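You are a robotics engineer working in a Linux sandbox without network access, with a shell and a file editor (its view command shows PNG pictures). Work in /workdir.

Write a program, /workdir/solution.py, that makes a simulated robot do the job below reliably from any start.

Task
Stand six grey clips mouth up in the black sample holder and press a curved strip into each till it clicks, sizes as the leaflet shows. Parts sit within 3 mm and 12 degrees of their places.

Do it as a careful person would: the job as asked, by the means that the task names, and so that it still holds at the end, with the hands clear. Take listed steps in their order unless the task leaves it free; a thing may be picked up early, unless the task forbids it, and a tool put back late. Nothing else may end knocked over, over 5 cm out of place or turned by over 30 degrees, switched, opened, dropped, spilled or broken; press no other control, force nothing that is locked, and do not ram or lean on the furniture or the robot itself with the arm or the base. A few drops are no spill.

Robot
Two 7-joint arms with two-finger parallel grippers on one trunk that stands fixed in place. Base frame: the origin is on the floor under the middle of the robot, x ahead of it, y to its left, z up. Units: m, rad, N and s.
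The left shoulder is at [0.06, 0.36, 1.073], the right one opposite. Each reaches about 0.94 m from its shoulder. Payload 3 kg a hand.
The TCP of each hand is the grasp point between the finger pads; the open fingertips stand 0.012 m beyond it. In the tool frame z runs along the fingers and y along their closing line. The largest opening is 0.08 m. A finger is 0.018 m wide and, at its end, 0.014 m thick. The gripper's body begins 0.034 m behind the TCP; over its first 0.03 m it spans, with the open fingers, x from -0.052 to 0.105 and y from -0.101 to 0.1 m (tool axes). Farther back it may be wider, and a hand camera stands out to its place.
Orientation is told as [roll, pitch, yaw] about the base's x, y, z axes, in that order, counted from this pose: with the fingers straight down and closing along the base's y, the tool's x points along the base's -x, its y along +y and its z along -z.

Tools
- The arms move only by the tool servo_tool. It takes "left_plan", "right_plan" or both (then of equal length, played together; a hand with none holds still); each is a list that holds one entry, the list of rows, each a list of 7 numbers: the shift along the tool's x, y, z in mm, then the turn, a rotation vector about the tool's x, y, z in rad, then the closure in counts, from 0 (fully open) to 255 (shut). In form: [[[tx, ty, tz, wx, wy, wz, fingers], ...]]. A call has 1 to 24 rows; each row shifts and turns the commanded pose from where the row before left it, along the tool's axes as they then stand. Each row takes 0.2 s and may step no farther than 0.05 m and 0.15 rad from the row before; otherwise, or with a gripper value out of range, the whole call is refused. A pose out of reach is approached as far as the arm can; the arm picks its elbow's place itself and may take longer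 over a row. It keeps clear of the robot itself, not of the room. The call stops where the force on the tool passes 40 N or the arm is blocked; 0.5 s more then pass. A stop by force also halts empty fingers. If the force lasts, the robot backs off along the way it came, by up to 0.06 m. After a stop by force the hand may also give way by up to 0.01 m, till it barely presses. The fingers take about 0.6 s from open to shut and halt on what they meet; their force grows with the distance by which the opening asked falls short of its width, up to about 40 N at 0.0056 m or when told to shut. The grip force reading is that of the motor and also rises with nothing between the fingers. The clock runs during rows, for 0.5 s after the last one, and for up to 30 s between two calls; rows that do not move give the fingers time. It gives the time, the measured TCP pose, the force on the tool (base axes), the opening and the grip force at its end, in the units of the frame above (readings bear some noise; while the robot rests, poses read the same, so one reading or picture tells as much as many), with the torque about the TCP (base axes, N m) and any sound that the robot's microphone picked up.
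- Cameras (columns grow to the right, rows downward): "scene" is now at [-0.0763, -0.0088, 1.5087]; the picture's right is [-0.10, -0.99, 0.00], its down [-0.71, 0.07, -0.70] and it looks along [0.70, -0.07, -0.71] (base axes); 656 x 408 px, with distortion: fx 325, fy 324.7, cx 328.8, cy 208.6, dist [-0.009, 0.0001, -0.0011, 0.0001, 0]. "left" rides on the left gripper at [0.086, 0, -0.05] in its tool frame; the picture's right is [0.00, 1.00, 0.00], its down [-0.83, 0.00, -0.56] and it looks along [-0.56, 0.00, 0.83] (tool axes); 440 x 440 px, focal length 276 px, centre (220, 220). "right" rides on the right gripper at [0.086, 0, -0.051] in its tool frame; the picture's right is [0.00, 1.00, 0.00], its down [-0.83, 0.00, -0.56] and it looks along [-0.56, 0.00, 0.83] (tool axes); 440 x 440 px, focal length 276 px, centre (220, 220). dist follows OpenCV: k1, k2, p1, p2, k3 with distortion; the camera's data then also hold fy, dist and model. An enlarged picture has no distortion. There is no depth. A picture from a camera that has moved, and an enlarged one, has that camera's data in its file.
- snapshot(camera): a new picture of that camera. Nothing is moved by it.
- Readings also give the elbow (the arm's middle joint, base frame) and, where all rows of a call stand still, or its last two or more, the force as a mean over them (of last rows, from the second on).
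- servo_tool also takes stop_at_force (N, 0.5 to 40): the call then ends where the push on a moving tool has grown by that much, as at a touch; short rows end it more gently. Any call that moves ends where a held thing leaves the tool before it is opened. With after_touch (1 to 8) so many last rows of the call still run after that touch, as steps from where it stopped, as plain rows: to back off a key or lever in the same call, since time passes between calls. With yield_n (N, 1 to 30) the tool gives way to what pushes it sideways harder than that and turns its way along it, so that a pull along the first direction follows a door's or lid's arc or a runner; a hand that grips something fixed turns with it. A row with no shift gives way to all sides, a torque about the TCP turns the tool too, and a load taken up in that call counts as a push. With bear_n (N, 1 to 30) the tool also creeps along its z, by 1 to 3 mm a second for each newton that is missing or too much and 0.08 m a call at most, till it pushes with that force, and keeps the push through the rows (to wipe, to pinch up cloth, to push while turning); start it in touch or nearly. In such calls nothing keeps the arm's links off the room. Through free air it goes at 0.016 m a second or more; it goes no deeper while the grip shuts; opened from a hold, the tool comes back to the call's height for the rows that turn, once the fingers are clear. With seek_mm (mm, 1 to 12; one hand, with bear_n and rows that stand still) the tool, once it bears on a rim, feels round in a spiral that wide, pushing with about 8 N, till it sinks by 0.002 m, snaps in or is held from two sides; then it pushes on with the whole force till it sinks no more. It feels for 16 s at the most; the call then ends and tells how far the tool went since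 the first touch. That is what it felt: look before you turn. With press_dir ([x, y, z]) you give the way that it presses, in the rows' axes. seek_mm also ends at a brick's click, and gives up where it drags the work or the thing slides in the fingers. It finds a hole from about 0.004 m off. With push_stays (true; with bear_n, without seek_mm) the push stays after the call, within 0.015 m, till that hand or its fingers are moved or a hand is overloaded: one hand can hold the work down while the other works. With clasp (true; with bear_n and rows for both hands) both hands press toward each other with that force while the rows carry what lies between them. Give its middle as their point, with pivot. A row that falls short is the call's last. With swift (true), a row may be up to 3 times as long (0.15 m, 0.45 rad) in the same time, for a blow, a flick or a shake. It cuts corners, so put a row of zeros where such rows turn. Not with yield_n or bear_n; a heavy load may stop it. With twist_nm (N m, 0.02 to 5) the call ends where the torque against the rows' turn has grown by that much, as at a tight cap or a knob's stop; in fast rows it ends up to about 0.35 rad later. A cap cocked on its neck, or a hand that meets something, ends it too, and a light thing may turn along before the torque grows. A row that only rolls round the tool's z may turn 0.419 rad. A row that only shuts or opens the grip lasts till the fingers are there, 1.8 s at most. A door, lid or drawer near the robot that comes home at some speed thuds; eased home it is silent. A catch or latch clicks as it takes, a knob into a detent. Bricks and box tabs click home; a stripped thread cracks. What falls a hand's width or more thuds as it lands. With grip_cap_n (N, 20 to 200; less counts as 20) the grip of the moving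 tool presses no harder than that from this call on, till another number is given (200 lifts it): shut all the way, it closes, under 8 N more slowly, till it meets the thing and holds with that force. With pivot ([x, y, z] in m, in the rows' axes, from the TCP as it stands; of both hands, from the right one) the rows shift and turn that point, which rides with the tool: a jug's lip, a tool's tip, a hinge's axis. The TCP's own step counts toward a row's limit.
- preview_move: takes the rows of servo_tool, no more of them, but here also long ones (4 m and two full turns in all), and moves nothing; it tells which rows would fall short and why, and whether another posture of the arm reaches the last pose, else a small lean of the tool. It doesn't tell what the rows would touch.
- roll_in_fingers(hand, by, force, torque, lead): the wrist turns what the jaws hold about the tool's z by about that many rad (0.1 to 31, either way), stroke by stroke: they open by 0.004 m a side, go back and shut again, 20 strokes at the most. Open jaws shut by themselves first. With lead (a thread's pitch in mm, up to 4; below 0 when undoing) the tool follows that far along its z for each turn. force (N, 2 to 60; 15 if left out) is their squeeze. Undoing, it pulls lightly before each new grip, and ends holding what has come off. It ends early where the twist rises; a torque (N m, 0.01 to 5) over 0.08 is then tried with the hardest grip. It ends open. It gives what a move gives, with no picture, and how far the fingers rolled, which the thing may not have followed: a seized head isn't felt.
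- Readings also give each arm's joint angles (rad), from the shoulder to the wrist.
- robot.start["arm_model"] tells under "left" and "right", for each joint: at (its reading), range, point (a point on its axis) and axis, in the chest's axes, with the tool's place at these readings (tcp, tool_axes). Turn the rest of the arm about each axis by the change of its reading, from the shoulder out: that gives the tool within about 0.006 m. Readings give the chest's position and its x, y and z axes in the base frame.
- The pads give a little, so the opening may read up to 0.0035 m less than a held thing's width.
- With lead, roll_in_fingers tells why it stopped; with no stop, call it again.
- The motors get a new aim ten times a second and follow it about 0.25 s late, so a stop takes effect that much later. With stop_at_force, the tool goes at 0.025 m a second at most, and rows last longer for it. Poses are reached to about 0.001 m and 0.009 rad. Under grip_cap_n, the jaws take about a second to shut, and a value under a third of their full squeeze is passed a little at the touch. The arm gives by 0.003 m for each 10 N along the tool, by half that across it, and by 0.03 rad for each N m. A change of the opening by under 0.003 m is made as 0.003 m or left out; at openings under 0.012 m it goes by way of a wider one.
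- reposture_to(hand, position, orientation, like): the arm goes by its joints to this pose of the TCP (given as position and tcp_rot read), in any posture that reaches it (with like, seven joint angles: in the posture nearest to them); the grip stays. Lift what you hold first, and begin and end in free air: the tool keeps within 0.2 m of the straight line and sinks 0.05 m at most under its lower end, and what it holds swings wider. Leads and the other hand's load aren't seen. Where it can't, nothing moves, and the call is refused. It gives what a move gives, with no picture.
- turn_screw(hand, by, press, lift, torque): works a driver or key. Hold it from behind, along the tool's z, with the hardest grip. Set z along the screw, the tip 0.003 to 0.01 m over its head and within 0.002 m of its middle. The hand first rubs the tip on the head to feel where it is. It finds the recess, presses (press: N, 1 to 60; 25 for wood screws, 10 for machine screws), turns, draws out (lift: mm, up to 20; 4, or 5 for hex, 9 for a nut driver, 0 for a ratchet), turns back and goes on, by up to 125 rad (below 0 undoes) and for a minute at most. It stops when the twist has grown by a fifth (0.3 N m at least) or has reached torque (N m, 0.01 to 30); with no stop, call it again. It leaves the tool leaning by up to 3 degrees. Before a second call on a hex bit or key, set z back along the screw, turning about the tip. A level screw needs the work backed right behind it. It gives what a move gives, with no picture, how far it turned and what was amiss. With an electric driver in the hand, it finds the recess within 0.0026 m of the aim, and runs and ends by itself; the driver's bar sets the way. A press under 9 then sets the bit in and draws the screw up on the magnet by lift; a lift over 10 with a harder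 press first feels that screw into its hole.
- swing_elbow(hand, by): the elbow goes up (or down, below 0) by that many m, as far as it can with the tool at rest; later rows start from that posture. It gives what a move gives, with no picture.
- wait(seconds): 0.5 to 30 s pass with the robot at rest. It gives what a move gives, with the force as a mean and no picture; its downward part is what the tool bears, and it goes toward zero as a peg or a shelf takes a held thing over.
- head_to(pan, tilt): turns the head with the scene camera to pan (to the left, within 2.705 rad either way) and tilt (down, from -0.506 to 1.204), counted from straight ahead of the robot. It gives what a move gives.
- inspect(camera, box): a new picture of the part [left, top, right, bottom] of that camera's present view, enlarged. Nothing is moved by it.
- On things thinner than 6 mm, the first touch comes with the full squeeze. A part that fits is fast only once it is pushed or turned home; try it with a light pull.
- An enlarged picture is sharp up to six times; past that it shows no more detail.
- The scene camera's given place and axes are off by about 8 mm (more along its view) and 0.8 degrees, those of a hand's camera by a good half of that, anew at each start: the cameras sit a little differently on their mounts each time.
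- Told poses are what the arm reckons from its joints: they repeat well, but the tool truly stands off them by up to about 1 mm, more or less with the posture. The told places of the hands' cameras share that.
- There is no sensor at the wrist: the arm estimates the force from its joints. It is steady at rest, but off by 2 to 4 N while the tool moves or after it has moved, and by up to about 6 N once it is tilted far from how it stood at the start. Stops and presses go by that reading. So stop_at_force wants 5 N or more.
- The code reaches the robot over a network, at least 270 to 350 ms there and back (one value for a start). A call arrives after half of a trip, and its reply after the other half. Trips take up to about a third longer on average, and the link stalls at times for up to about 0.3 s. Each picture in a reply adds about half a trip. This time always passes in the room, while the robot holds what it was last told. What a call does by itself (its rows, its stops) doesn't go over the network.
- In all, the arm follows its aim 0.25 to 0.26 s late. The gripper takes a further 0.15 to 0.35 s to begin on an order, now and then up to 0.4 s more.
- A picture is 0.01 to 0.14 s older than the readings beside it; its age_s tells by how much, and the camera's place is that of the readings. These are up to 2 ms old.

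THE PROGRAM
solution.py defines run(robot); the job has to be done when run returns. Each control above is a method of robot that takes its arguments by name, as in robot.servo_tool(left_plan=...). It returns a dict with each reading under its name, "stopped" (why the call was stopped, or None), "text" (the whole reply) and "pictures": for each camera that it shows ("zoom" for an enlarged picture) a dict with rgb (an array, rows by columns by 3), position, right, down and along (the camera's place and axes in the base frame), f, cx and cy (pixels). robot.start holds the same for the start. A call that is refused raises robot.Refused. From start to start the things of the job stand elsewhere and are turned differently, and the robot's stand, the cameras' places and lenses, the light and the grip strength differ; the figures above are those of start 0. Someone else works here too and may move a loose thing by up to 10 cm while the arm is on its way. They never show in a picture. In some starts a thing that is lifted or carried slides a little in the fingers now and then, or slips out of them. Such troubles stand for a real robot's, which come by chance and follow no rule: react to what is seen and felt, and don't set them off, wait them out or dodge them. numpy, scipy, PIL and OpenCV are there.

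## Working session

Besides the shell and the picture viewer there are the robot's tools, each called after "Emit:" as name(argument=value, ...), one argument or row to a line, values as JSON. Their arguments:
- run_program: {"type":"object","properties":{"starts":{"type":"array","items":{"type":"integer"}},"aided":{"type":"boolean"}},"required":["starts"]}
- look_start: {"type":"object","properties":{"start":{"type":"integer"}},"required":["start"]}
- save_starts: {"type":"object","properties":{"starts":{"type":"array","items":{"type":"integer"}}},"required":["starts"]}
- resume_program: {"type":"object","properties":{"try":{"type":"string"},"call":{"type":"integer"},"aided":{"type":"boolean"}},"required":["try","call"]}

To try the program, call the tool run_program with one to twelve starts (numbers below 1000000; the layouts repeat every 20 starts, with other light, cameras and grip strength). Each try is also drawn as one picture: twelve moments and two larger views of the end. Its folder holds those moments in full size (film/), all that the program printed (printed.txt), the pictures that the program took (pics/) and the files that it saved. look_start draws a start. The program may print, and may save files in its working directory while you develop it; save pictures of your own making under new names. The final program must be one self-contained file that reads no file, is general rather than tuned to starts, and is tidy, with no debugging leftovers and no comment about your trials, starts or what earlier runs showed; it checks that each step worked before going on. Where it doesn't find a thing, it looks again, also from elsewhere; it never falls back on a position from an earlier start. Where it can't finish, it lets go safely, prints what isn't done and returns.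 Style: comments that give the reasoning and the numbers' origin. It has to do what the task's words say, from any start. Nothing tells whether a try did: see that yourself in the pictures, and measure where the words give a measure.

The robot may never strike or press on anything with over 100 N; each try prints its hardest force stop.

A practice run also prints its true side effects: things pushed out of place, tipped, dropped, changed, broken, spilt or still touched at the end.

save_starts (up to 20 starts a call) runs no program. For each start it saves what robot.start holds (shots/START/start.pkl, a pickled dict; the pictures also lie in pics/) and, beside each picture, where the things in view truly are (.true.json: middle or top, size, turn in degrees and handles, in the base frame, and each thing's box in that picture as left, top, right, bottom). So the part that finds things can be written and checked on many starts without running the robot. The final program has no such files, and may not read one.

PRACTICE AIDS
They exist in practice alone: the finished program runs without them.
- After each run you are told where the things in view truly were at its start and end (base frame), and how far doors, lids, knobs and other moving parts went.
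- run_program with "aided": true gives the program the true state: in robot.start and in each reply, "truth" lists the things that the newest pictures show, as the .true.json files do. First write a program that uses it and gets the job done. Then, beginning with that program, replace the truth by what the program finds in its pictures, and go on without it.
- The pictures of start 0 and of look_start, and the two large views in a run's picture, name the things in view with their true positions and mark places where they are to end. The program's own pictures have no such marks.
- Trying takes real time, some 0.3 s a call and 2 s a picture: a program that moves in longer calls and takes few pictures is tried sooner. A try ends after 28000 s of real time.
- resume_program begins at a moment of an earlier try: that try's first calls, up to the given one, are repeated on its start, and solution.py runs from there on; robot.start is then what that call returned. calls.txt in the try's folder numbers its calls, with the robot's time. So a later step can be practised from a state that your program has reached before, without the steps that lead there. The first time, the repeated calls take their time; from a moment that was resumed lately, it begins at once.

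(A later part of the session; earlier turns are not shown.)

Emit:
run_program(
  starts=[144,145,146,147,148,149],
)

```text
start 144: the program ran to its end; ended at 723 s after 489 calls; force stops 0; side effects: none; picture: runs/078_start144/film.png
truly, at the start (base frame, m): upright grey clip middle [0.657, 0.008, 0.747], turned 92.0 degrees; upright grey clip middle [0.468, -0.144, 0.747], turned -61.0 degrees; upright grey clip middle [0.594, -0.322, 0.747], turned -75.0 degrees; upright grey clip middle [0.655, -0.259, 0.747], turned -169.0 degrees; upright grey clip middle [0.623, 0.022, 0.748], turned 27.0 degrees; short sample strip middle [0.712, -0.154, 0.762], turned -90.0 degrees; short sample strip middle [0.712, -0.046, 0.762], turned -90.0 degrees; medium sample strip middle [0.717, -0.19, 0.765], turned -90.0 degrees; medium sample strip middle [0.717, -0.082, 0.765], turned -90.0 degrees; long sample strip middle [0.725, -0.01, 0.768], turned -90.0 degrees; long sample strip middle [0.725, -0.118, 0.768], turned -90.0 degrees; yellow packet middle [0.7, 0.252, 0.75], turned -85.0 degrees; white sample box left lid wing middle [0.61, 0.253, 0.741], turned to 0.0 degrees (shut 90.0, open 0.0); orange packet middle [0.7, 0.34, 0.75], turned -94.0 degrees; white sample box lid flap middle [0.495, 0.16, 0.741], turned to 0.0 degrees (shut 90.0, open 0.0); white sample box lid middle [0.495, 0.256, 0.741], turned to 0.0 degrees (shut 90.0, open 0.0)
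truly, at the end (base frame, m): upright grey clip middle [0.611, -0.153, 0.755], turned -90.0 degrees; upright grey clip middle [0.61, -0.009, 0.755], turned -90.0 degrees; upright grey clip middle [0.61, -0.046, 0.755], turned -90.0 degrees; upright grey clip middle [0.61, -0.117, 0.755], turned -90.0 degrees; upright grey clip middle [0.611, -0.081, 0.755], turned -90.0 degrees; upright grey clip middle [0.611, -0.189, 0.755], turned -90.0 degrees; short sample strip middle [0.617, -0.046, 0.766], turned -90.0 degrees; short sample strip middle [0.617, -0.009, 0.766], turned -90.0 degrees; medium sample strip middle [0.622, -0.117, 0.77], turned -90.0 degrees; medium sample strip middle [0.625, -0.081, 0.768], turned -89.0 degrees; long sample strip middle [0.633, -0.189, 0.77], turned -90.0 degrees; long sample strip middle [0.633, -0.153, 0.77], turned -90.0 degrees; leaflet middle [0.844, -0.13, 0.873], turned -90.0 degrees; white sample box right side middle [0.369, 0.462, 0.741], turned to 0.0 degrees (shut 90.0, open 0.0); white sample box right back ear middle [0.369, 0.357, 0.741], turned to 0.0 degrees (shut 90.0, open 0.0); white sample box lid flap middle [0.495, 0.16, 0.741], turned to 0.0 degrees (shut 90.0, open 0.0)
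truly, parts that move: white sample box left lid wing turns from 90 (shut) to 0 (open) degrees: 0 at the start, 0 to 0 on the way, 0 at the end; white sample box lid flap turns from 90 (shut) to 0 (open) degrees: 0 at the start, 0 to 0 on the way, 0 at the end; white sample box lid turns from 90 (shut) to 0 (open) degrees: 0 at the start, 0 to 0 on the way, 0 at the end; white sample box right side turns from 90 (shut) to 0 (open) degrees: 0 at the start, 0 to 0 on the way, 0 at the end; white sample box right back ear turns from 90 (shut) to 0 (open) degrees: 0 at the start, 0 to 0 on the way, 0 at the end; white sample box back wall turns from 90 (shut) to 0 (open) degrees: -0 at the start, -0 to -0 on the way, -0 at the end; white sample box right front ear turns from 90 (shut) to 0 (open) degrees: -0 at the start, -0 to -0 on the way, -0 at the end; white sample box right lid wing turns from 90 (shut) to 0 (open) degrees: 0 at the start, 0 to 0 on the way, 0 at the end

start 145: the program ran to its end; ended at 633 s after 464 calls; force stops 0; side effects: none; picture: runs/078_start145/film.png
truly, at the start (base frame, m): upright grey clip middle [0.62, -0.087, 0.747], turned -73.0 degrees; upright grey clip middle [0.575, -0.157, 0.755], turned 78.0 degrees; upright grey clip middle [0.575, -0.104, 0.755], turned 147.0 degrees; upright grey clip middle [0.642, -0.313, 0.747], turned 100.0 degrees; upright grey clip middle [0.428, 0.009, 0.747], turned 79.0 degrees; short sample strip middle [0.662, -0.154, 0.762], turned -90.0 degrees; short sample strip middle [0.662, -0.046, 0.762], turned -90.0 degrees; medium sample strip middle [0.667, -0.19, 0.765], turned -90.0 degrees; medium sample strip middle [0.667, -0.082, 0.765], turned -90.0 degrees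; long sample strip middle [0.675, -0.01, 0.768], turned -90.0 degrees; long sample strip middle [0.675, -0.118, 0.768], turned -90.0 degrees; white sample box lid flap middle [0.445, 0.159, 0.741], turned to 0.0 degrees (shut 90.0, open 0.0); leaflet middle [0.794, -0.13, 0.873], turned -90.0 degrees; ink pad middle [0.36, -0.598, 0.828], turned 180.0 degrees; white sample box lid middle [0.445, 0.255, 0.741], turned to 0.0 degrees (shut 90.0, open 0.0); white sample box right lid wing middle [0.33, 0.252, 0.741], turned to 0.0 degrees (shut 90.0, open 0.0)
truly, at the end (base frame, m): upright grey clip middle [0.561, -0.082, 0.755], turned -90.0 degrees; upright grey clip middle [0.56, -0.046, 0.755], turned -90.0 degrees; upright grey clip middle [0.561, -0.19, 0.755], turned -90.0 degrees; upright grey clip middle [0.56, -0.01, 0.755], turned -90.0 degrees; upright grey clip middle [0.561, -0.154, 0.755], turned -90.0 degrees; upright grey clip middle [0.561, -0.118, 0.755], turned -90.0 degrees; short sample strip middle [0.567, -0.046, 0.766], turned -89.0 degrees; short sample strip middle [0.567, -0.01, 0.766], turned -89.0 degrees; medium sample strip middle [0.575, -0.118, 0.768], turned -90.0 degrees; medium sample strip middle [0.575, -0.082, 0.768], turned -90.0 degrees; long sample strip middle [0.583, -0.19, 0.77], turned -88.0 degrees; long sample strip middle [0.583, -0.154, 0.77], turned -90.0 degrees; leaflet middle [0.794, -0.13, 0.873], turned -90.0 degrees; white sample box lid flap middle [0.445, 0.159, 0.741], turned to 0.0 degrees (shut 90.0, open 0.0); white sample box middle [0.445, 0.462, 0.741], turned -180.0 degrees; white sample box back wall middle [0.445, 0.356, 0.741], turned to -0.0 degrees (shut 90.0, open 0.0)
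truly, parts that move: white sample box lid flap turns from 90 (shut) to 0 (open) degrees: 0 at the start, 0 to 0 on the way, 0 at the end; white sample box lid turns from 90 (shut) to 0 (open) degrees: 0 at the start, 0 to 0 on the way, 0 at the end; white sample box right lid wing turns from 90 (shut) to 0 (open) degrees: 0 at the start, 0 to 0 on the way, 0 at the end; white sample box back wall turns from 90 (shut) to 0 (open) degrees: -0 at the start, -0 to -0 on the way, -0 at the end; white sample box right side turns from 90 (shut) to 0 (open) degrees: 0 at the start, 0 to 0 on the way, 0 at the end; white sample box right back ear turns from 90 (shut) to 0 (open) degrees: 0 at the start, 0 to 0 on the way, 0 at the end; white sample box front wall turns from 90 (shut) to 0 (open) degrees: -0 at the start, -0 to -0 on the way, -0 at the end; white sample box left lid wing turns from 90 (shut) to 0 (open) degrees: 0 at the start, 0 to 0 on the way, 0 at the end

start 146: the program ran to its end; ended at 718 s after 490 calls; force stops 0; side effects: none; picture: runs/078_start146/film.png
truly, at the start (base frame, m): upright grey clip middle [0.584, -0.359, 0.747], turned 78.0 degrees; upright grey clip middle [0.589, -0.189, 0.742], turned -104.0 degrees; upright grey clip middle [0.615, -0.113, 0.747], turned -50.0 degrees; upright grey clip middle [0.608, -0.276, 0.747], turned -39.0 degrees; upright grey clip middle [0.428, -0.202, 0.747], turned -51.0 degrees; upright grey clip middle [0.506, -0.199, 0.747], turned 69.0 degrees; short sample strip middle [0.662, -0.204, 0.762], turned -90.0 degrees; short sample strip middle [0.662, -0.096, 0.762], turned -90.0 degrees; medium sample strip middle [0.667, -0.24, 0.765], turned -90.0 degrees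; medium sample strip middle [0.667, -0.132, 0.765], turned -90.0 degrees; long sample strip middle [0.675, -0.06, 0.768], turned -90.0 degrees; long sample strip middle [0.675, -0.168, 0.768], turned -90.0 degrees; ink pad middle [0.36, -0.648, 0.828], turned -180.0 degrees; white sample box lid flap middle [0.445, 0.11, 0.741], turned to 0.0 degrees (shut 90.0, open 0.0); leaflet middle [0.794, -0.18, 0.873], turned -90.0 degrees; white sample box left lid wing middle [0.56, 0.203, 0.741], turned to 0.0 degrees (shut 90.0, open 0.0)
truly, at the end (base frame, m): upright grey clip middle [0.561, -0.203, 0.755], turned -90.0 degrees; upright grey clip middle [0.561, -0.24, 0.755], turned -90.0 degrees; upright grey clip middle [0.56, -0.059, 0.755], turned -90.0 degrees; upright grey clip middle [0.561, -0.167, 0.755], turned -90.0 degrees; upright grey clip middle [0.561, -0.132, 0.755], turned -90.0 degrees; upright grey clip middle [0.56, -0.095, 0.755], turned -90.0 degrees; short sample strip middle [0.567, -0.095, 0.766], turned -90.0 degrees; short sample strip middle [0.566, -0.059, 0.766], turned -90.0 degrees; medium sample strip middle [0.575, -0.168, 0.768], turned -90.0 degrees; medium sample strip middle [0.575, -0.132, 0.768], turned -90.0 degrees; long sample strip middle [0.583, -0.24, 0.77], turned -90.0 degrees; long sample strip middle [0.583, -0.203, 0.77], turned -90.0 degrees; leaflet middle [0.794, -0.18, 0.873], turned -90.0 degrees; white sample box middle [0.445, 0.412, 0.741], turned -180.0 degrees; white sample box right side middle [0.319, 0.412, 0.741], turned to 0.0 degrees (shut 90.0, open 0.0); white sample box lid flap middle [0.445, 0.11, 0.741], turned to 0.0 degrees (shut 90.0, open 0.0)
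truly, parts that move: white sample box lid flap turns from 90 (shut) to 0 (open) degrees: 0 at the start, 0 to 0 on the way, 0 at the end; white sample box left lid wing turns from 90 (shut) to 0 (open) degrees: 0 at the start, 0 to 0 on the way, 0 at the end; white sample box right side turns from 90 (shut) to 0 (open) degrees: 0 at the start, 0 to 0 on the way, 0 at the end; white sample box front wall turns from 90 (shut) to 0 (open) degrees: -0 at the start, -0 to -0 on the way, -0 at the end; white sample box back wall turns from 90 (shut) to 0 (open) degrees: -0 at the start, -0 to -0 on the way, -0 at the end

start 147: the program ran to its end; ended at 633 s after 450 calls; force stops 0; side effects: none; picture: runs/078_start147/film.png
truly, at the start (base frame, m): upright grey clip middle [0.653, -0.1, 0.747], turned -78.0 degrees; upright grey clip middle [0.61, -0.017, 0.747], turned 109.0 degrees; upright grey clip middle [0.55, -0.056, 0.747], turned 74.0 degrees; upright grey clip middle [0.644, -0.361, 0.747], turned -179.0 degrees; upright grey clip middle [0.665, -0.173, 0.747], turned -155.0 degrees; upright grey clip middle [0.655, -0.265, 0.747], turned 34.0 degrees; short sample strip middle [0.712, -0.254, 0.762], turned -90.0 degrees; short sample strip middle [0.712, -0.146, 0.762], turned -90.0 degrees; medium sample strip middle [0.717, -0.29, 0.765], turned -90.0 degrees; medium sample strip middle [0.717, -0.182, 0.765], turned -90.0 degrees; long sample strip middle [0.725, -0.11, 0.768], turned -90.0 degrees; long sample strip middle [0.725, -0.218, 0.768], turned -90.0 degrees; white sample box lid flap middle [0.495, 0.06, 0.741], turned to 0.0 degrees (shut 90.0, open 0.0); white sample box lid middle [0.495, 0.156,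 0.741], turned to 0.0 degrees (shut 90.0, open 0.0); white sample box right lid wing middle [0.379, 0.152, 0.741], turned to 0.0 degrees (shut 90.0, open 0.0); white sample box left lid wing middle [0.61, 0.153, 0.741], turned to 0.0 degrees (shut 90.0, open 0.0)
truly, at the end (base frame, m): upright grey clip middle [0.61, -0.109, 0.755], turned -90.0 degrees; upright grey clip middle [0.611, -0.289, 0.755], turned -90.0 degrees; upright grey clip middle [0.611, -0.253, 0.755], turned -90.0 degrees; upright grey clip middle [0.61, -0.218, 0.755], turned -90.0 degrees; upright grey clip middle [0.61, -0.145, 0.755], turned -90.0 degrees; upright grey clip middle [0.611, -0.182, 0.755], turned -90.0 degrees; short sample strip middle [0.617, -0.145, 0.766], turned -91.0 degrees; short sample strip middle [0.617, -0.109, 0.766], turned -90.0 degrees; medium sample strip middle [0.622, -0.218, 0.77], turned -90.0 degrees; medium sample strip middle [0.625, -0.182, 0.768], turned -90.0 degrees; long sample strip middle [0.633, -0.289, 0.77], turned -90.0 degrees; long sample strip middle [0.633, -0.253, 0.77], turned -90.0 degrees; leaflet middle [0.844, -0.23, 0.873], turned -90.0 degrees; white sample box right front ear middle [0.369, 0.469, 0.741], turned to -0.0 degrees (shut 90.0, open 0.0); white sample box right side middle [0.369, 0.362, 0.741], turned to 0.0 degrees (shut 90.0, open 0.0); white sample box lid flap middle [0.495, 0.06, 0.741], turned to 0.0 degrees (shut 90.0, open 0.0)
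truly, parts that move: white sample box lid flap turns from 90 (shut) to 0 (open) degrees: 0 at the start, 0 to 0 on the way, 0 at the end; white sample box lid turns from 90 (shut) to 0 (open) degrees: 0 at the start, 0 to 0 on the way, 0 at the end; white sample box right lid wing turns from 90 (shut) to 0 (open) degrees: 0 at the start, 0 to 0 on the way, 0 at the end; white sample box left lid wing turns from 90 (shut) to 0 (open) degrees: 0 at the start, 0 to 0 on the way, 0 at the end; white sample box right front ear turns from 90 (shut) to 0 (open) degrees: -0 at the start, -0 to -0 on the way, -0 at the end; white sample box right side turns from 90 (shut) to 0 (open) degrees: 0 at the start, 0 to 0 on the way, 0 at the end; white sample box front wall turns from 90 (shut) to 0 (open) degrees: -0 at the start, -0 to -0 on the way, -0 at the end

start 148: the program ran to its end; ended at 679 s after 476 calls; force stops 0; side effects: none; picture: runs/078_start148/film.png
truly, at the start (base frame, m): upright grey clip middle [0.541, -0.285, 0.747], turned -68.0 degrees; upright grey clip middle [0.599, -0.101, 0.747], turned -76.0 degrees; upright grey clip middle [0.57, 0.005, 0.755], turned 178.0 degrees; upright grey clip middle [0.643, -0.23, 0.747], turned -172.0 degrees; upright grey clip middle [0.506, -0.294, 0.747], turned -69.0 degrees; upright grey clip middle [0.562, -0.133, 0.755], turned 169.0 degrees; short sample strip middle [0.662, -0.154, 0.762], turned -90.0 degrees; short sample strip middle [0.662, -0.046, 0.762], turned -90.0 degrees; medium sample strip middle [0.667, -0.19, 0.765], turned -90.0 degrees; medium sample strip middle [0.667, -0.082, 0.765], turned -90.0 degrees; long sample strip middle [0.675, -0.01, 0.768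], turned -90.0 degrees; long sample strip middle [0.675, -0.118, 0.768], turned -90.0 degrees; white sample box lid flap middle [0.445, 0.16, 0.741], turned to 0.0 degrees (shut 90.0, open 0.0); ink pad middle [0.36, -0.598, 0.828], turned -180.0 degrees; white sample box lid middle [0.445, 0.256, 0.741], turned to 0.0 degrees (shut 90.0, open 0.0); white sample box right lid wing middle [0.329, 0.252, 0.741], turned to 0.0 degrees (shut 90.0, open 0.0)
truly, at the end (base frame, m): upright grey clip middle [0.561, -0.154, 0.755], turned -90.0 degrees; upright grey clip middle [0.561, -0.081, 0.755], turned -90.0 degrees; upright grey clip middle [0.56, -0.009, 0.755], turned -90.0 degrees; upright grey clip middle [0.561, -0.117, 0.755], turned -90.0 degrees; upright grey clip middle [0.561, -0.19, 0.755], turned -90.0 degrees; upright grey clip middle [0.56, -0.045, 0.755], turned -90.0 degrees; short sample strip middle [0.567, -0.045, 0.766], turned -90.0 degrees; short sample strip middle [0.567, -0.009, 0.766], turned -90.0 degrees; medium sample strip middle [0.575, -0.117, 0.768], turned -90.0 degrees; medium sample strip middle [0.575, -0.081, 0.768], turned -90.0 degrees; long sample strip middle [0.583, -0.19, 0.77], turned -90.0 degrees; long sample strip middle [0.583, -0.154, 0.77], turned -90.0 degrees; leaflet middle [0.794, -0.13, 0.873], turned -90.0 degrees; white sample box middle [0.445, 0.462, 0.741], turned -180.0 degrees; white sample box back wall middle [0.445, 0.356, 0.741], turned to -0.0 degrees (shut 90.0, open 0.0); white sample box right side middle [0.319, 0.462, 0.741], turned to 0.0 degrees (shut 90.0, open 0.0)
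truly, parts that move: white sample box lid flap turns from 90 (shut) to 0 (open) degrees: 0 at the start, 0 to 0 on the way, 0 at the end; white sample box lid turns from 90 (shut) to 0 (open) degrees: 0 at the start, 0 to 0 on the way, 0 at the end; white sample box right lid wing turns from 90 (shut) to 0 (open) degrees: 0 at the start, 0 to 0 on the way, 0 at the end; white sample box back wall turns from 90 (shut) to 0 (open) degrees: -0 at the start, -0 to -0 on the way, -0 at the end; white sample box right side turns from 90 (shut) to 0 (open) degrees: 0 at the start, 0 to 0 on the way, 0 at the end; white sample box right back ear turns from 90 (shut) to 0 (open) degrees: 0 at the start, 0 to 0 on the way, 0 at the end; white sample box left lid wing turns from 90 (shut) to 0 (open) degrees: 0 at the start, 0 to 0 on the way, 0 at the end

start 149: the program ran to its end; ended at 773 s after 507 calls; force stops 0; side effects: none; picture: runs/078_start149/film.png
truly, at the start (base frame, m): upright grey clip middle [0.724, -0.023, 0.747], turned -109.0 degrees; upright grey clip middle [0.685, -0.149, 0.747], turned 108.0 degrees; upright grey clip middle [0.68, 0.033, 0.747], turned 53.0 degrees; upright grey clip middle [0.549, -0.231, 0.742], turned 99.0 degrees; upright grey clip middle [0.612, -0.191, 0.747], turned -165.0 degrees; upright grey clip middle [0.729, -0.209, 0.747], turned -161.0 degrees; short sample strip middle [0.762, -0.204, 0.762], turned -90.0 degrees; short sample strip middle [0.762, -0.096, 0.762], turned -90.0 degrees; medium sample strip middle [0.767, -0.24, 0.765], turned -90.0 degrees; medium sample strip middle [0.767, -0.132, 0.765], turned -90.0 degrees; long sample strip middle [0.775, -0.06, 0.768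], turned -90.0 degrees; long sample strip middle [0.775, -0.168, 0.768], turned -90.0 degrees; white sample box lid flap middle [0.545, 0.11, 0.741], turned to 0.0 degrees (shut 90.0, open 0.0); white sample box right lid wing middle [0.429, 0.203, 0.741], turned to 0.0 degrees (shut 90.0, open 0.0); white sample box lid middle [0.545, 0.206, 0.741], turned to 0.0 degrees (shut 90.0, open 0.0); ink pad middle [0.46, -0.648, 0.828], turned -180.0 degrees
truly, at the end (base frame, m): upright grey clip middle [0.66, -0.059, 0.755], turned -90.0 degrees; upright grey clip middle [0.66, -0.096, 0.755], turned -90.0 degrees; upright grey clip middle [0.661, -0.203, 0.755], turned -90.0 degrees; upright grey clip middle [0.661, -0.24, 0.755], turned -90.0 degrees; upright grey clip middle [0.661, -0.132, 0.755], turned -90.0 degrees; upright grey clip middle [0.661, -0.168, 0.755], turned -90.0 degrees; short sample strip middle [0.667, -0.096, 0.766], turned -90.0 degrees; short sample strip middle [0.667, -0.059, 0.766], turned -90.0 degrees; medium sample strip middle [0.675, -0.168, 0.768], turned -90.0 degrees; medium sample strip middle [0.675, -0.132, 0.768], turned -90.0 degrees; long sample strip middle [0.683, -0.24, 0.77], turned -90.0 degrees; long sample strip middle [0.683, -0.203, 0.77], turned -90.0 degrees; leaflet middle [0.894, -0.18, 0.873], turned -90.0 degrees; white sample box right side middle [0.419, 0.412, 0.741], turned to 0.0 degrees (shut 90.0, open 0.0); white sample box lid flap middle [0.545, 0.11, 0.741], turned to 0.0 degrees (shut 90.0, open 0.0); white sample box right front ear middle [0.419, 0.519, 0.741], turned to -0.0 degrees (shut 90.0, open 0.0)
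truly, parts that move: white sample box lid flap turns from 90 (shut) to 0 (open) degrees: 0 at the start, 0 to 0 on the way, 0 at the end; white sample box right lid wing turns from 90 (shut) to 0 (open) degrees: 0 at the start, 0 to 0 on the way, 0 at the end; white sample box lid turns from 90 (shut) to 0 (open) degrees: 0 at the start, 0 to 0 on the way, 0 at the end; white sample box right side turns from 90 (shut) to 0 (open) degrees: 0 at the start, 0 to 0 on the way, 0 at the end; white sample box right front ear turns from 90 (shut) to 0 (open) degrees: -0 at the start, -0 to -0 on the way, -0 at the end; white sample box right back ear turns from 90 (shut) to 0 (open) degrees: 0 at the start, 0 to 0 on the way, 0 at the end; white sample box left lid wing turns from 90 (shut) to 0 (open) degrees: 0 at the start, 0 to 0 on the way, 0 at the end
```

```bash
cd /workdir; cmp solution.py old/final_077.py && echo same; for s in 144 145 146 147 148 149; do echo "== $s"; cat runs/078_start$s/printed.txt | head -20; done; for s in 138 139 140 141 142 143; do echo "== $s"; cat runs/077_start$s/printed.txt | head -20; done
```

```text
same
== 144
== 145
== 146
== 147
== 148
== 149
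== 138
== 139
== 140
== 141
== 142
== 143
```

View /workdir/runs/078_start149/film.png

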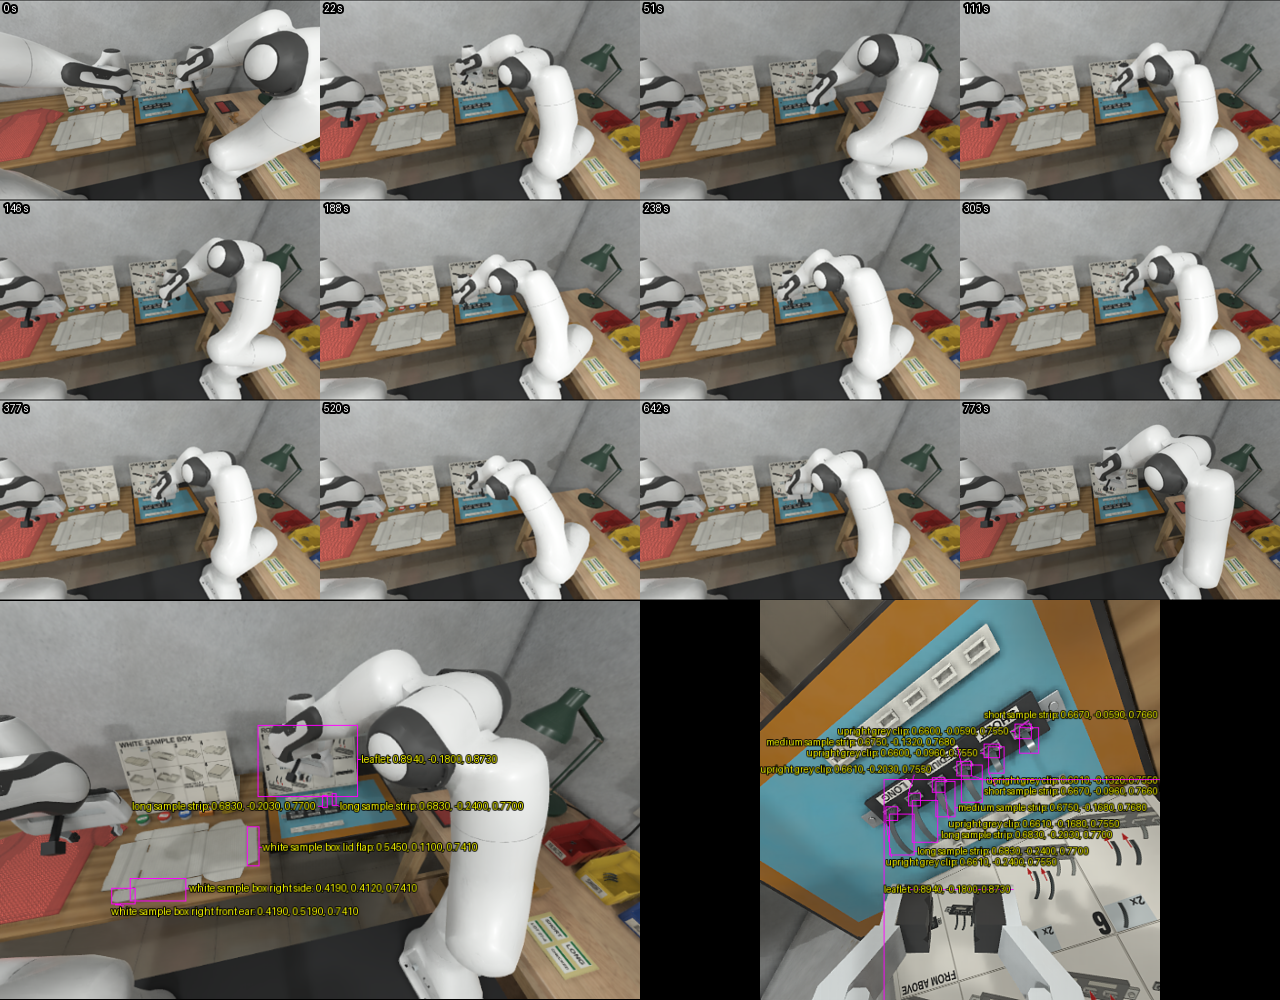

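```bash
cd /workdir; grep -nEi 'truth|open\(|pickle|imwrite|imread|\.save|debug|trial|start [0-9]|earlier run|TODO|runs/|environ' solution.py; echo ---; grep -n '^import\|^from' solution.py; echo ---; grep -n 'print(' solution.py; echo ---; sed -n 1,330p solution.py
```

```text
395:SEEN = 0.55      # halfway between chance and truth
1532:    The shut fingertips are 18 by 29 mm. They start 4 mm short of the first point of the part in their track.
---
14:import collections
15:import contextlib
16:import copy
17:import heapq
18:import itertools
20:import cv2
21:import numpy as np
22:from scipy.spatial.transform import Rotation
---
1929:                print(f'Setback with the {step[0].name} for place {step[1] + 1}: {trouble}')
1946:        print('Stopped:', trouble)
1949:        print(f'Not done: the {shape.name} at place {index + 1} from the left.')
---
"""Stand six clips in the sample holder and press a curved strip into each.

The right arm does the work. The head camera finds the mat; the hand camera finds the holder, the racks and the
parts, by fitting their edges in enlarged pictures. The parts go together with half a millimetre of play or less,
which is under the arm's and the camera's errors. So a held part is measured against its socket in one picture,
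its height is taken by touch, and the last bit of the way is felt.

Each step is checked by the grip's width, by a picture or by the click. After a setback the parts are looked for
anew, and one that has fallen over is tipped back by quarter turns.

Lengths are in mm, angles in degrees and forces in N. Frames are told in the robot's base frame.
"""

import collections
import contextlib
import copy
import heapq
import itertools

import cv2
import numpy as np
from scipy.spatial.transform import Rotation

UP = np.array([0.0, 0.0, 1.0])


class Setback(Exception):
    """A step has not worked. It may work after a fresh look."""


# ---------------------------------------------------------------------------
# Poses: 4 x 4 matrices
# ---------------------------------------------------------------------------

def pose(position=(0, 0, 0), rotation=np.eye(3)):
    frame = np.eye(4)
    frame[:3, :3], frame[:3, 3] = rotation, position
    return frame


def turn(x=0.0, y=0.0, z=0.0):
    """The rotation matrix of a rotation vector in degrees."""
    return cv2.Rodrigues(np.radians(np.array([x, y, z], float)))[0]


def inverse(frame):
    return pose(-frame[:3, 3] @ frame[:3, :3], frame[:3, :3].T)


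def apply(frame, points):
    return np.asarray(points, float) @ frame[:3, :3].T + frame[:3, 3]


def nudged(frame, change):
    """The frame shifted along and turned about its own axes by six numbers."""
    return frame @ pose(change[:3], turn(*change[3:]))


def turned(frame, pivot, angles):
    """The frame turned about a point by a rotation vector, both in its own axes."""
    return frame @ pose(pivot, turn(*angles)) @ pose(-pivot)


def raised(frame, height):
    return pose(height * UP) @ frame


def difference(frame, other):
    """The six numbers that nudge frame onto other."""
    change = inverse(frame) @ other
    return np.r_[change[:3, 3], Rotation.from_matrix(change[:3, :3]).as_rotvec(degrees=True)]


def distance_between(frame, other):
    return np.linalg.norm((other - frame)[:3, 3])


def angle_between(frame, other):
    return np.linalg.norm(difference(frame, other)[3:])


def unit(vectors):
    return vectors / np.maximum(np.linalg.norm(vectors, axis=-1, keepdims=True), 1e-9)


def heading(vector):
    return np.degrees(np.arctan2(vector[1], vector[0]))


def wrapped(angle):
    return (angle + 180) % 360 - 180


def robust_solve(residuals, start, spread, noise, rounds=3):
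    """Gauss-Newton with Cauchy weights, so that stray edges hardly count. The spread ties each unknown to zero."""
    values, spread = np.array(start, float), np.asarray(spread, float)
    steps = np.eye(len(values)) * 0.01
    for _ in range(rounds):
        errors = residuals(values)
        slopes = np.column_stack([(residuals(values + step) - errors) / 0.01 for step in steps])
        scale = max(noise, 1.5 * np.median(abs(errors)))  # the median's estimate of a standard deviation
        weighted = slopes.T / (scale ** 2 + errors ** 2)
        values -= np.linalg.solve(weighted @ slopes + np.diag(spread ** -2),
                                  weighted @ errors + values / spread ** 2)
    return values


# ---------------------------------------------------------------------------
# Solids: arrays of boxes, each box as its middle and three half edges
# ---------------------------------------------------------------------------

def boxes(*spans):
    """The solid of boxes that span (x0, x1, y0, y1, z0, z1)."""
    limits = np.array(spans, float).reshape(-1, 3, 2)
    halves = abs(limits[..., 1] - limits[..., 0]) / 2
    return np.concatenate([limits.mean(2)[:, None], halves[:, :, None] * np.eye(3)], axis=1)


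NOTHING = boxes()


def placed(frame, solid):
    moved = solid @ frame[:3, :3].T
    moved[:, 0] += frame[:3, 3]
    return moved


def grown(solid, margin):
    return np.concatenate([solid[:, :1], solid[:, 1:] + margin * unit(solid[:, 1:])], axis=1)


def corners(solid):
    return solid[:, :1] + np.array(list(itertools.product((-1, 1), repeat=3))) @ solid[:, 1:]


def box_coordinates(points, solid):
    """Each point in each box's own measure, which runs from -1 to 1 inside the box. The axes are [xyz, box, point]."""
    scaled = (solid[:, 1:] / (solid[:, 1:] ** 2).sum(2, keepdims=True)).transpose(1, 0, 2)
    return scaled @ points.T - (scaled * solid[:, 0]).sum(2, keepdims=True)


def inside(points, solid):
    return (abs(box_coordinates(points, solid)) < 1).all(0).any(0)


def in_sight(points, eye, solid):
    """Which points are seen from the eye past the solid (the slab test). Grazing it by 0.03 mm hides nothing."""
    start = box_coordinates(points, solid).astype(np.float32)
    slowness = 1 / (box_coordinates(eye[None], solid).astype(np.float32) - start + np.float32(1e-9))
    centre, half = -start * slowness, abs(slowness)
    crossed = np.minimum((centre + half).min(0), 1) - np.maximum((centre - half).max(0), 0)
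    return crossed.max(0, initial=0) * np.linalg.norm(eye - points, axis=1) < 0.03


def clearance(one, other, enough=12.0):
    """The least gap between two solids, up to enough, by their separating axes; it errs on the low side."""
    apart = abs(one[:, None, 0] - other[:, 0]) - abs(one[:, None, 1:]).sum(2) - abs(other[:, 1:]).sum(1)
    near, close = np.nonzero(apart.max(2) < enough)
    a, b = one[near], other[close]
    crossed = np.cross(a[:, 1:, None], b[:, None, 1:]).reshape(-1, 9, 3)
    axes = unit(np.concatenate([a[:, 1:], b[:, 1:], crossed], axis=1))
    spans = abs(np.concatenate([a[:, :1] - b[:, :1], a[:, 1:], b[:, 1:]], axis=1) @ axes.transpose(0, 2, 1))
    return (spans[:, 0] - spans[:, 1:].sum(1)).max(1).min(initial=enough)


# ---------------------------------------------------------------------------
# The things' shapes, measured in enlarged pictures from several sides
# ---------------------------------------------------------------------------

# A way to grip a part: the closing line, the width, points (one per square mm) that the pads can press on,
# how far up from the fingertips the hold must reach, and the squeeze. A strip is pushed home by the pads' friction,
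# so that takes the full squeeze; from end to end it would spring out under more than the gripper's least.
Pinch = collections.namedtuple('Pinch', 'line width touch depth squeeze', defaults=[2.0, 40])

CLIP_LEAN = 10    # a clip has 1 mm of play in its socket, so a strip's weight can tilt it this far
STRIP_SEAT = 1.0  # height of a strip's end in its clip after the click
OVERBALANCE = 12  # degrees; three times the error of a strip's seen pose


class Shape:
    """Points and tangents along a thing's edges, and the solid that it fills."""

    def __init__(self, points, tangents, solid=NOTHING):
        self.points, self.tangents, self.solid, self.hull = points, tangents, solid, solid
        self.middle = (points.min(0) + points.max(0)) / 2
        self.radius = np.linalg.norm(points - self.middle, axis=1).max()

    def edges(self, eye):
        seen = in_sight(self.points, eye, self.solid)
        return self.points[seen], self.tangents[seen]


def along_lines(lines, spacing):
    """Points and tangents along the (start, end) lines."""
    points, tangents = [], []
    for start, end in np.array(lines, float):
        count = max(1, int(np.linalg.norm(end - start) / spacing))
        points.append(start + np.outer((np.arange(count) + 0.5) / count, end - start))
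        tangents.append(np.tile(unit(end - start), (count, 1)))
    return np.vstack(points), np.vstack(tangents)


def box_edges(spacing, *spans):
    """Points, tangents and solid of boxes put together. An edge has one or three quarters round it filled."""
    solid, signs = boxes(*spans), list(itertools.product((-1, 1), repeat=2))
    lines = []
    for box, axis, (a, b) in itertools.product(solid, range(3), signs):
        half, second, third = np.roll(box[1:], axis, axis=0)
        lines.append(box[0] + a * second + b * third + [-half, half])
    points, tangents = along_lines(lines, spacing)
    filled = sum(inside(points + 0.07 * (a * np.roll(tangents, 1, 1) + b * np.roll(tangents, 2, 1)), solid)
                 for a, b in signs)
    return points[filled % 2 == 1], tangents[filled % 2 == 1], solid


def mirrored(*spans):
    return [span for x0, x1, *rest in spans for span in ((x0, x1, *rest), (-x1, -x0, *rest))]


class ClipShape(Shape):
    """The origin is under the foot, x runs along the clip, z up to its mouth; the slotted face looks to -y.

    Clips and strips both have:
      pinches     the ways to grip it; the first is the one to fit it with
      grip_point  where the pads sit for that
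      free_foot   how much must stay bare under the fingers: the socket's or the clip's height, and a gap
      twist       how far it may turn between the pads
      rests       (quarter turns still needed, side up) for each way in which it can lie
      fall        how far it may be let fall onto a rest
      doubles     the moves after which it looks nearly the same: turned over, or slid along its arc
    """

    name, size = 'clip', np.array([14.4, 4.4, 13.9])
    grip_point, free_foot, twist, fall = np.array([0, 0, 13.5]), 7.3, 20, 0.0
    rests = [(0, UP), *[(1, side * axis) for axis in np.eye(3)[:2] for side in (-1, 1)], (2, -UP)]

    def __init__(self):
        super().__init__(*box_edges(
            0.5,
            *mirrored((5.87, 7.2, -2.2, 2.2, 0, 13.9),           # end posts
                      (3.85, 4.6, -1.72, 1.72, 0.55, 13.35),     # guides of the strip
                      (4.6, 5.87, -1.63, 1.63, 0.17, 1.43),      # bridges between them
                      (4.6, 5.87, -1.63, 1.63, 12.47, 13.73),
                      (2.17, 3.85, -1.72, -0.95, 1.94, 11.96)),  # outer ribs
            (-1.23, 1.23, -1.72, -0.95, 1.94, 11.96),            # middle rib
            (-3.85, 3.85, -1.72, -0.95, 11.96, 13.22),           # bars over and under the slots
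            (-3.85, 3.85, -1.72, -0.95, 0.68, 1.94),
            (-3.85, 3.85, -0.95, 1.72, 0.68, 1.46),              # floor
            (-3.85, 3.85, 0.95, 1.72, 4.7, 9.77)))               # band across the back
        self.hull = boxes((-7.2, 7.2, -2.2, 2.2, 0, 13.9))
        self.doubles = [turned(turned(pose(), self.middle, (0, quarters, 0)), self.middle, (0, 0, half))
                        for quarters in range(0, 360, 90) for half in (0, 180)][1:]
        cells = np.mgrid[-6.5:7, -1.5:2, 0.45:13.9].reshape(3, -1).T
        self.pinches = [Pinch(-axis, width, np.unique(cells + np.outer((self.middle - cells) @ axis, axis), axis=0))
                        for axis, width in zip(np.eye(3), self.size)]


class StripShape(Shape):
    """A straight foot and an arc. The origin is at the foot's end, z runs up it, the arc bends to +x.

    Lying with its arch up, it can be gripped for fitting at once. From an edge it is tipped onto that rest; the pads
    then reach below it, so it has to fall the last bit. On its arch it rocks and can't be held from end to end,
    so it is stood on one end, a little past its balance, and left to topple. The heel is its lowest outer corner.
    """

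    WIDTH, THICKNESS, STRAIGHT, BEVEL = 7.4, 1.2, 12.0, 0.3
    grip_point, free_foot, twist, fall = np.array([2.2, 0, 22.0]), 15.8, 0, 10.0

    def __init__(self, name, bend_radius, sweep, heel=(0, 0, 0)):
        self.name, self.bend_radius, self.sweep = name, bend_radius, sweep
        self.length = self.STRAIGHT + bend_radius * np.radians(sweep)
        middle, tangent, normal = self.profile((np.arange(8) + 0.5) / 8 * self.length)
        side = np.array([0.0, 1.0, 0.0])
        across = np.tile(side * self.WIDTH / 2, (8, 1))
        super().__init__(np.vstack([middle + across, middle - across]), np.vstack([tangent, tangent]),
                         np.stack([middle, normal * self.THICKNESS / 2, across, tangent * self.length / 16], 1))
        line = self.profile(np.linspace(0, self.length, int(2 * self.length)))[0]
        chord = line[-1] - heel
        midway, bulge = heel + chord / 2, np.cross(unit(chord), side)
        # By its edges, anywhere or within 14 mm of one end; or, once it has fallen on an edge, from end to end or by
        # its faces. There the arc spans the flat pad (9 mm to each side), and that span's height adds to the width.
        spine, bow = np.outer(np.linspace(-3.6, 3.6, 24), side), 9 ** 2 / (2 * bend_radius)
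        points, _, normals = self.profile(np.arange(self.STRAIGHT + 3, self.length, 7))
        by_edges, by_tip, by_foot = (Pinch(side, self.WIDTH, touch) for touch in (line, line[-28:], line[:28]))
        self.pinches = [by_edges, by_tip, by_foot,
                        Pinch(unit(chord), np.linalg.norm(chord) + 0.8, midway + spine, 4.0, 20),
                        Pinch(np.array([1.0, 0, 0]), self.THICKNESS, np.mgrid[0:1, -3:4, 0.5:12].reshape(3, -1).T),
                        *[Pinch(normal, self.THICKNESS + bow, point - normal * bow / 2 + spine, 4.0)
                          for point, normal in zip(points, normals)]]
        self.rests = [(0, bulge), (1, side), (1, -side), (2, -bulge)]
        # For each end: the side up with which it topples over that end, and the pinch at the other end.
        self.topples = [(turn(y=sign * OVERBALANCE) @ unit(line.mean(0) - end), pinch)
                        for sign, end, pinch in ((-1, heel, by_tip), (1, line[-1], by_foot))]
        centre = np.array([bend_radius, 0, self.STRAIGHT])
        self.doubles = [turned(turned(pose(), midway, half * bulge), centre, (0, slide, 0))
                        for half in (0, 180) for slide in range(-24, 25, 12)]
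        # The room under it, once it is fitted and perhaps leans over with its clip.
        pieces = np.vstack([corners(placed(pose(rotation=turn(y=lean)), self.solid)) for lean in (0, CLIP_LEAN)])
        self.eaves = boxes(*[(low[0], high[0], low[1], high[1], -10, low[2] + self.THICKNESS)
                             for low, high in zip(pieces.min(1), pieces.max(1))])

    def profile(self, lengths):
        """The middle line's points, tangents and outward normals at lengths from the foot."""
        bend = np.maximum(lengths - self.STRAIGHT, 0) / self.bend_radius
        sin, cos, zero = np.sin(bend), np.cos(bend), np.zeros_like(bend)
        rise = np.minimum(lengths, self.STRAIGHT) + self.bend_radius * sin
        return np.c_[self.bend_radius * (1 - cos), zero, rise], np.c_[sin, zero, cos], np.c_[-cos, zero, sin]

    def edges(self, eye):
        """The outline from the eye: the outermost corners of each cross section and of both ends."""
        half_width, half_thick, across = self.WIDTH / 2, self.THICKNESS / 2, np.array([0.0, 1.0, 0.0])
        middle, tangent, normal = self.profile(np.arange(0.6, self.length - 0.5, 0.5))
        corners = np.array([(a * (half_width - cut), b * (half_thick - self.BEVEL + cut))
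                            for a in (-1, 1) for b in (-1, 1) for cut in (0, self.BEVEL)])
        section = corners[None, :, :1] * across + corners[None, :, 1:] * normal[:, None]
        sideways = np.einsum('ijk,ik->ij', section, np.cross(tangent, eye - middle))
        rows = np.arange(len(middle))
        points = [middle + section[rows, pick(sideways, axis=1)] for pick in (np.argmin, np.argmax)]
        tangents = [tangent, tangent]
        for end, way, face, outward in zip(*self.profile(np.array([0, self.length])), (-1, 1)):
            side = -np.sign((eye - end) @ face) * np.sign((eye - end) @ way * outward)
            points.append(end + side * half_thick * face + np.outer(np.linspace(-2.8, 2.8, 16), across))
            tangents.append(np.tile(across, (16, 1)))
        return np.vstack(points), np.vstack(tangents)


class PairShape(StripShape):
    """A strip that has clicked into its clip, in the strip's frame. It is handled by the strip's free part."""

    def __init__(self, strip):
```

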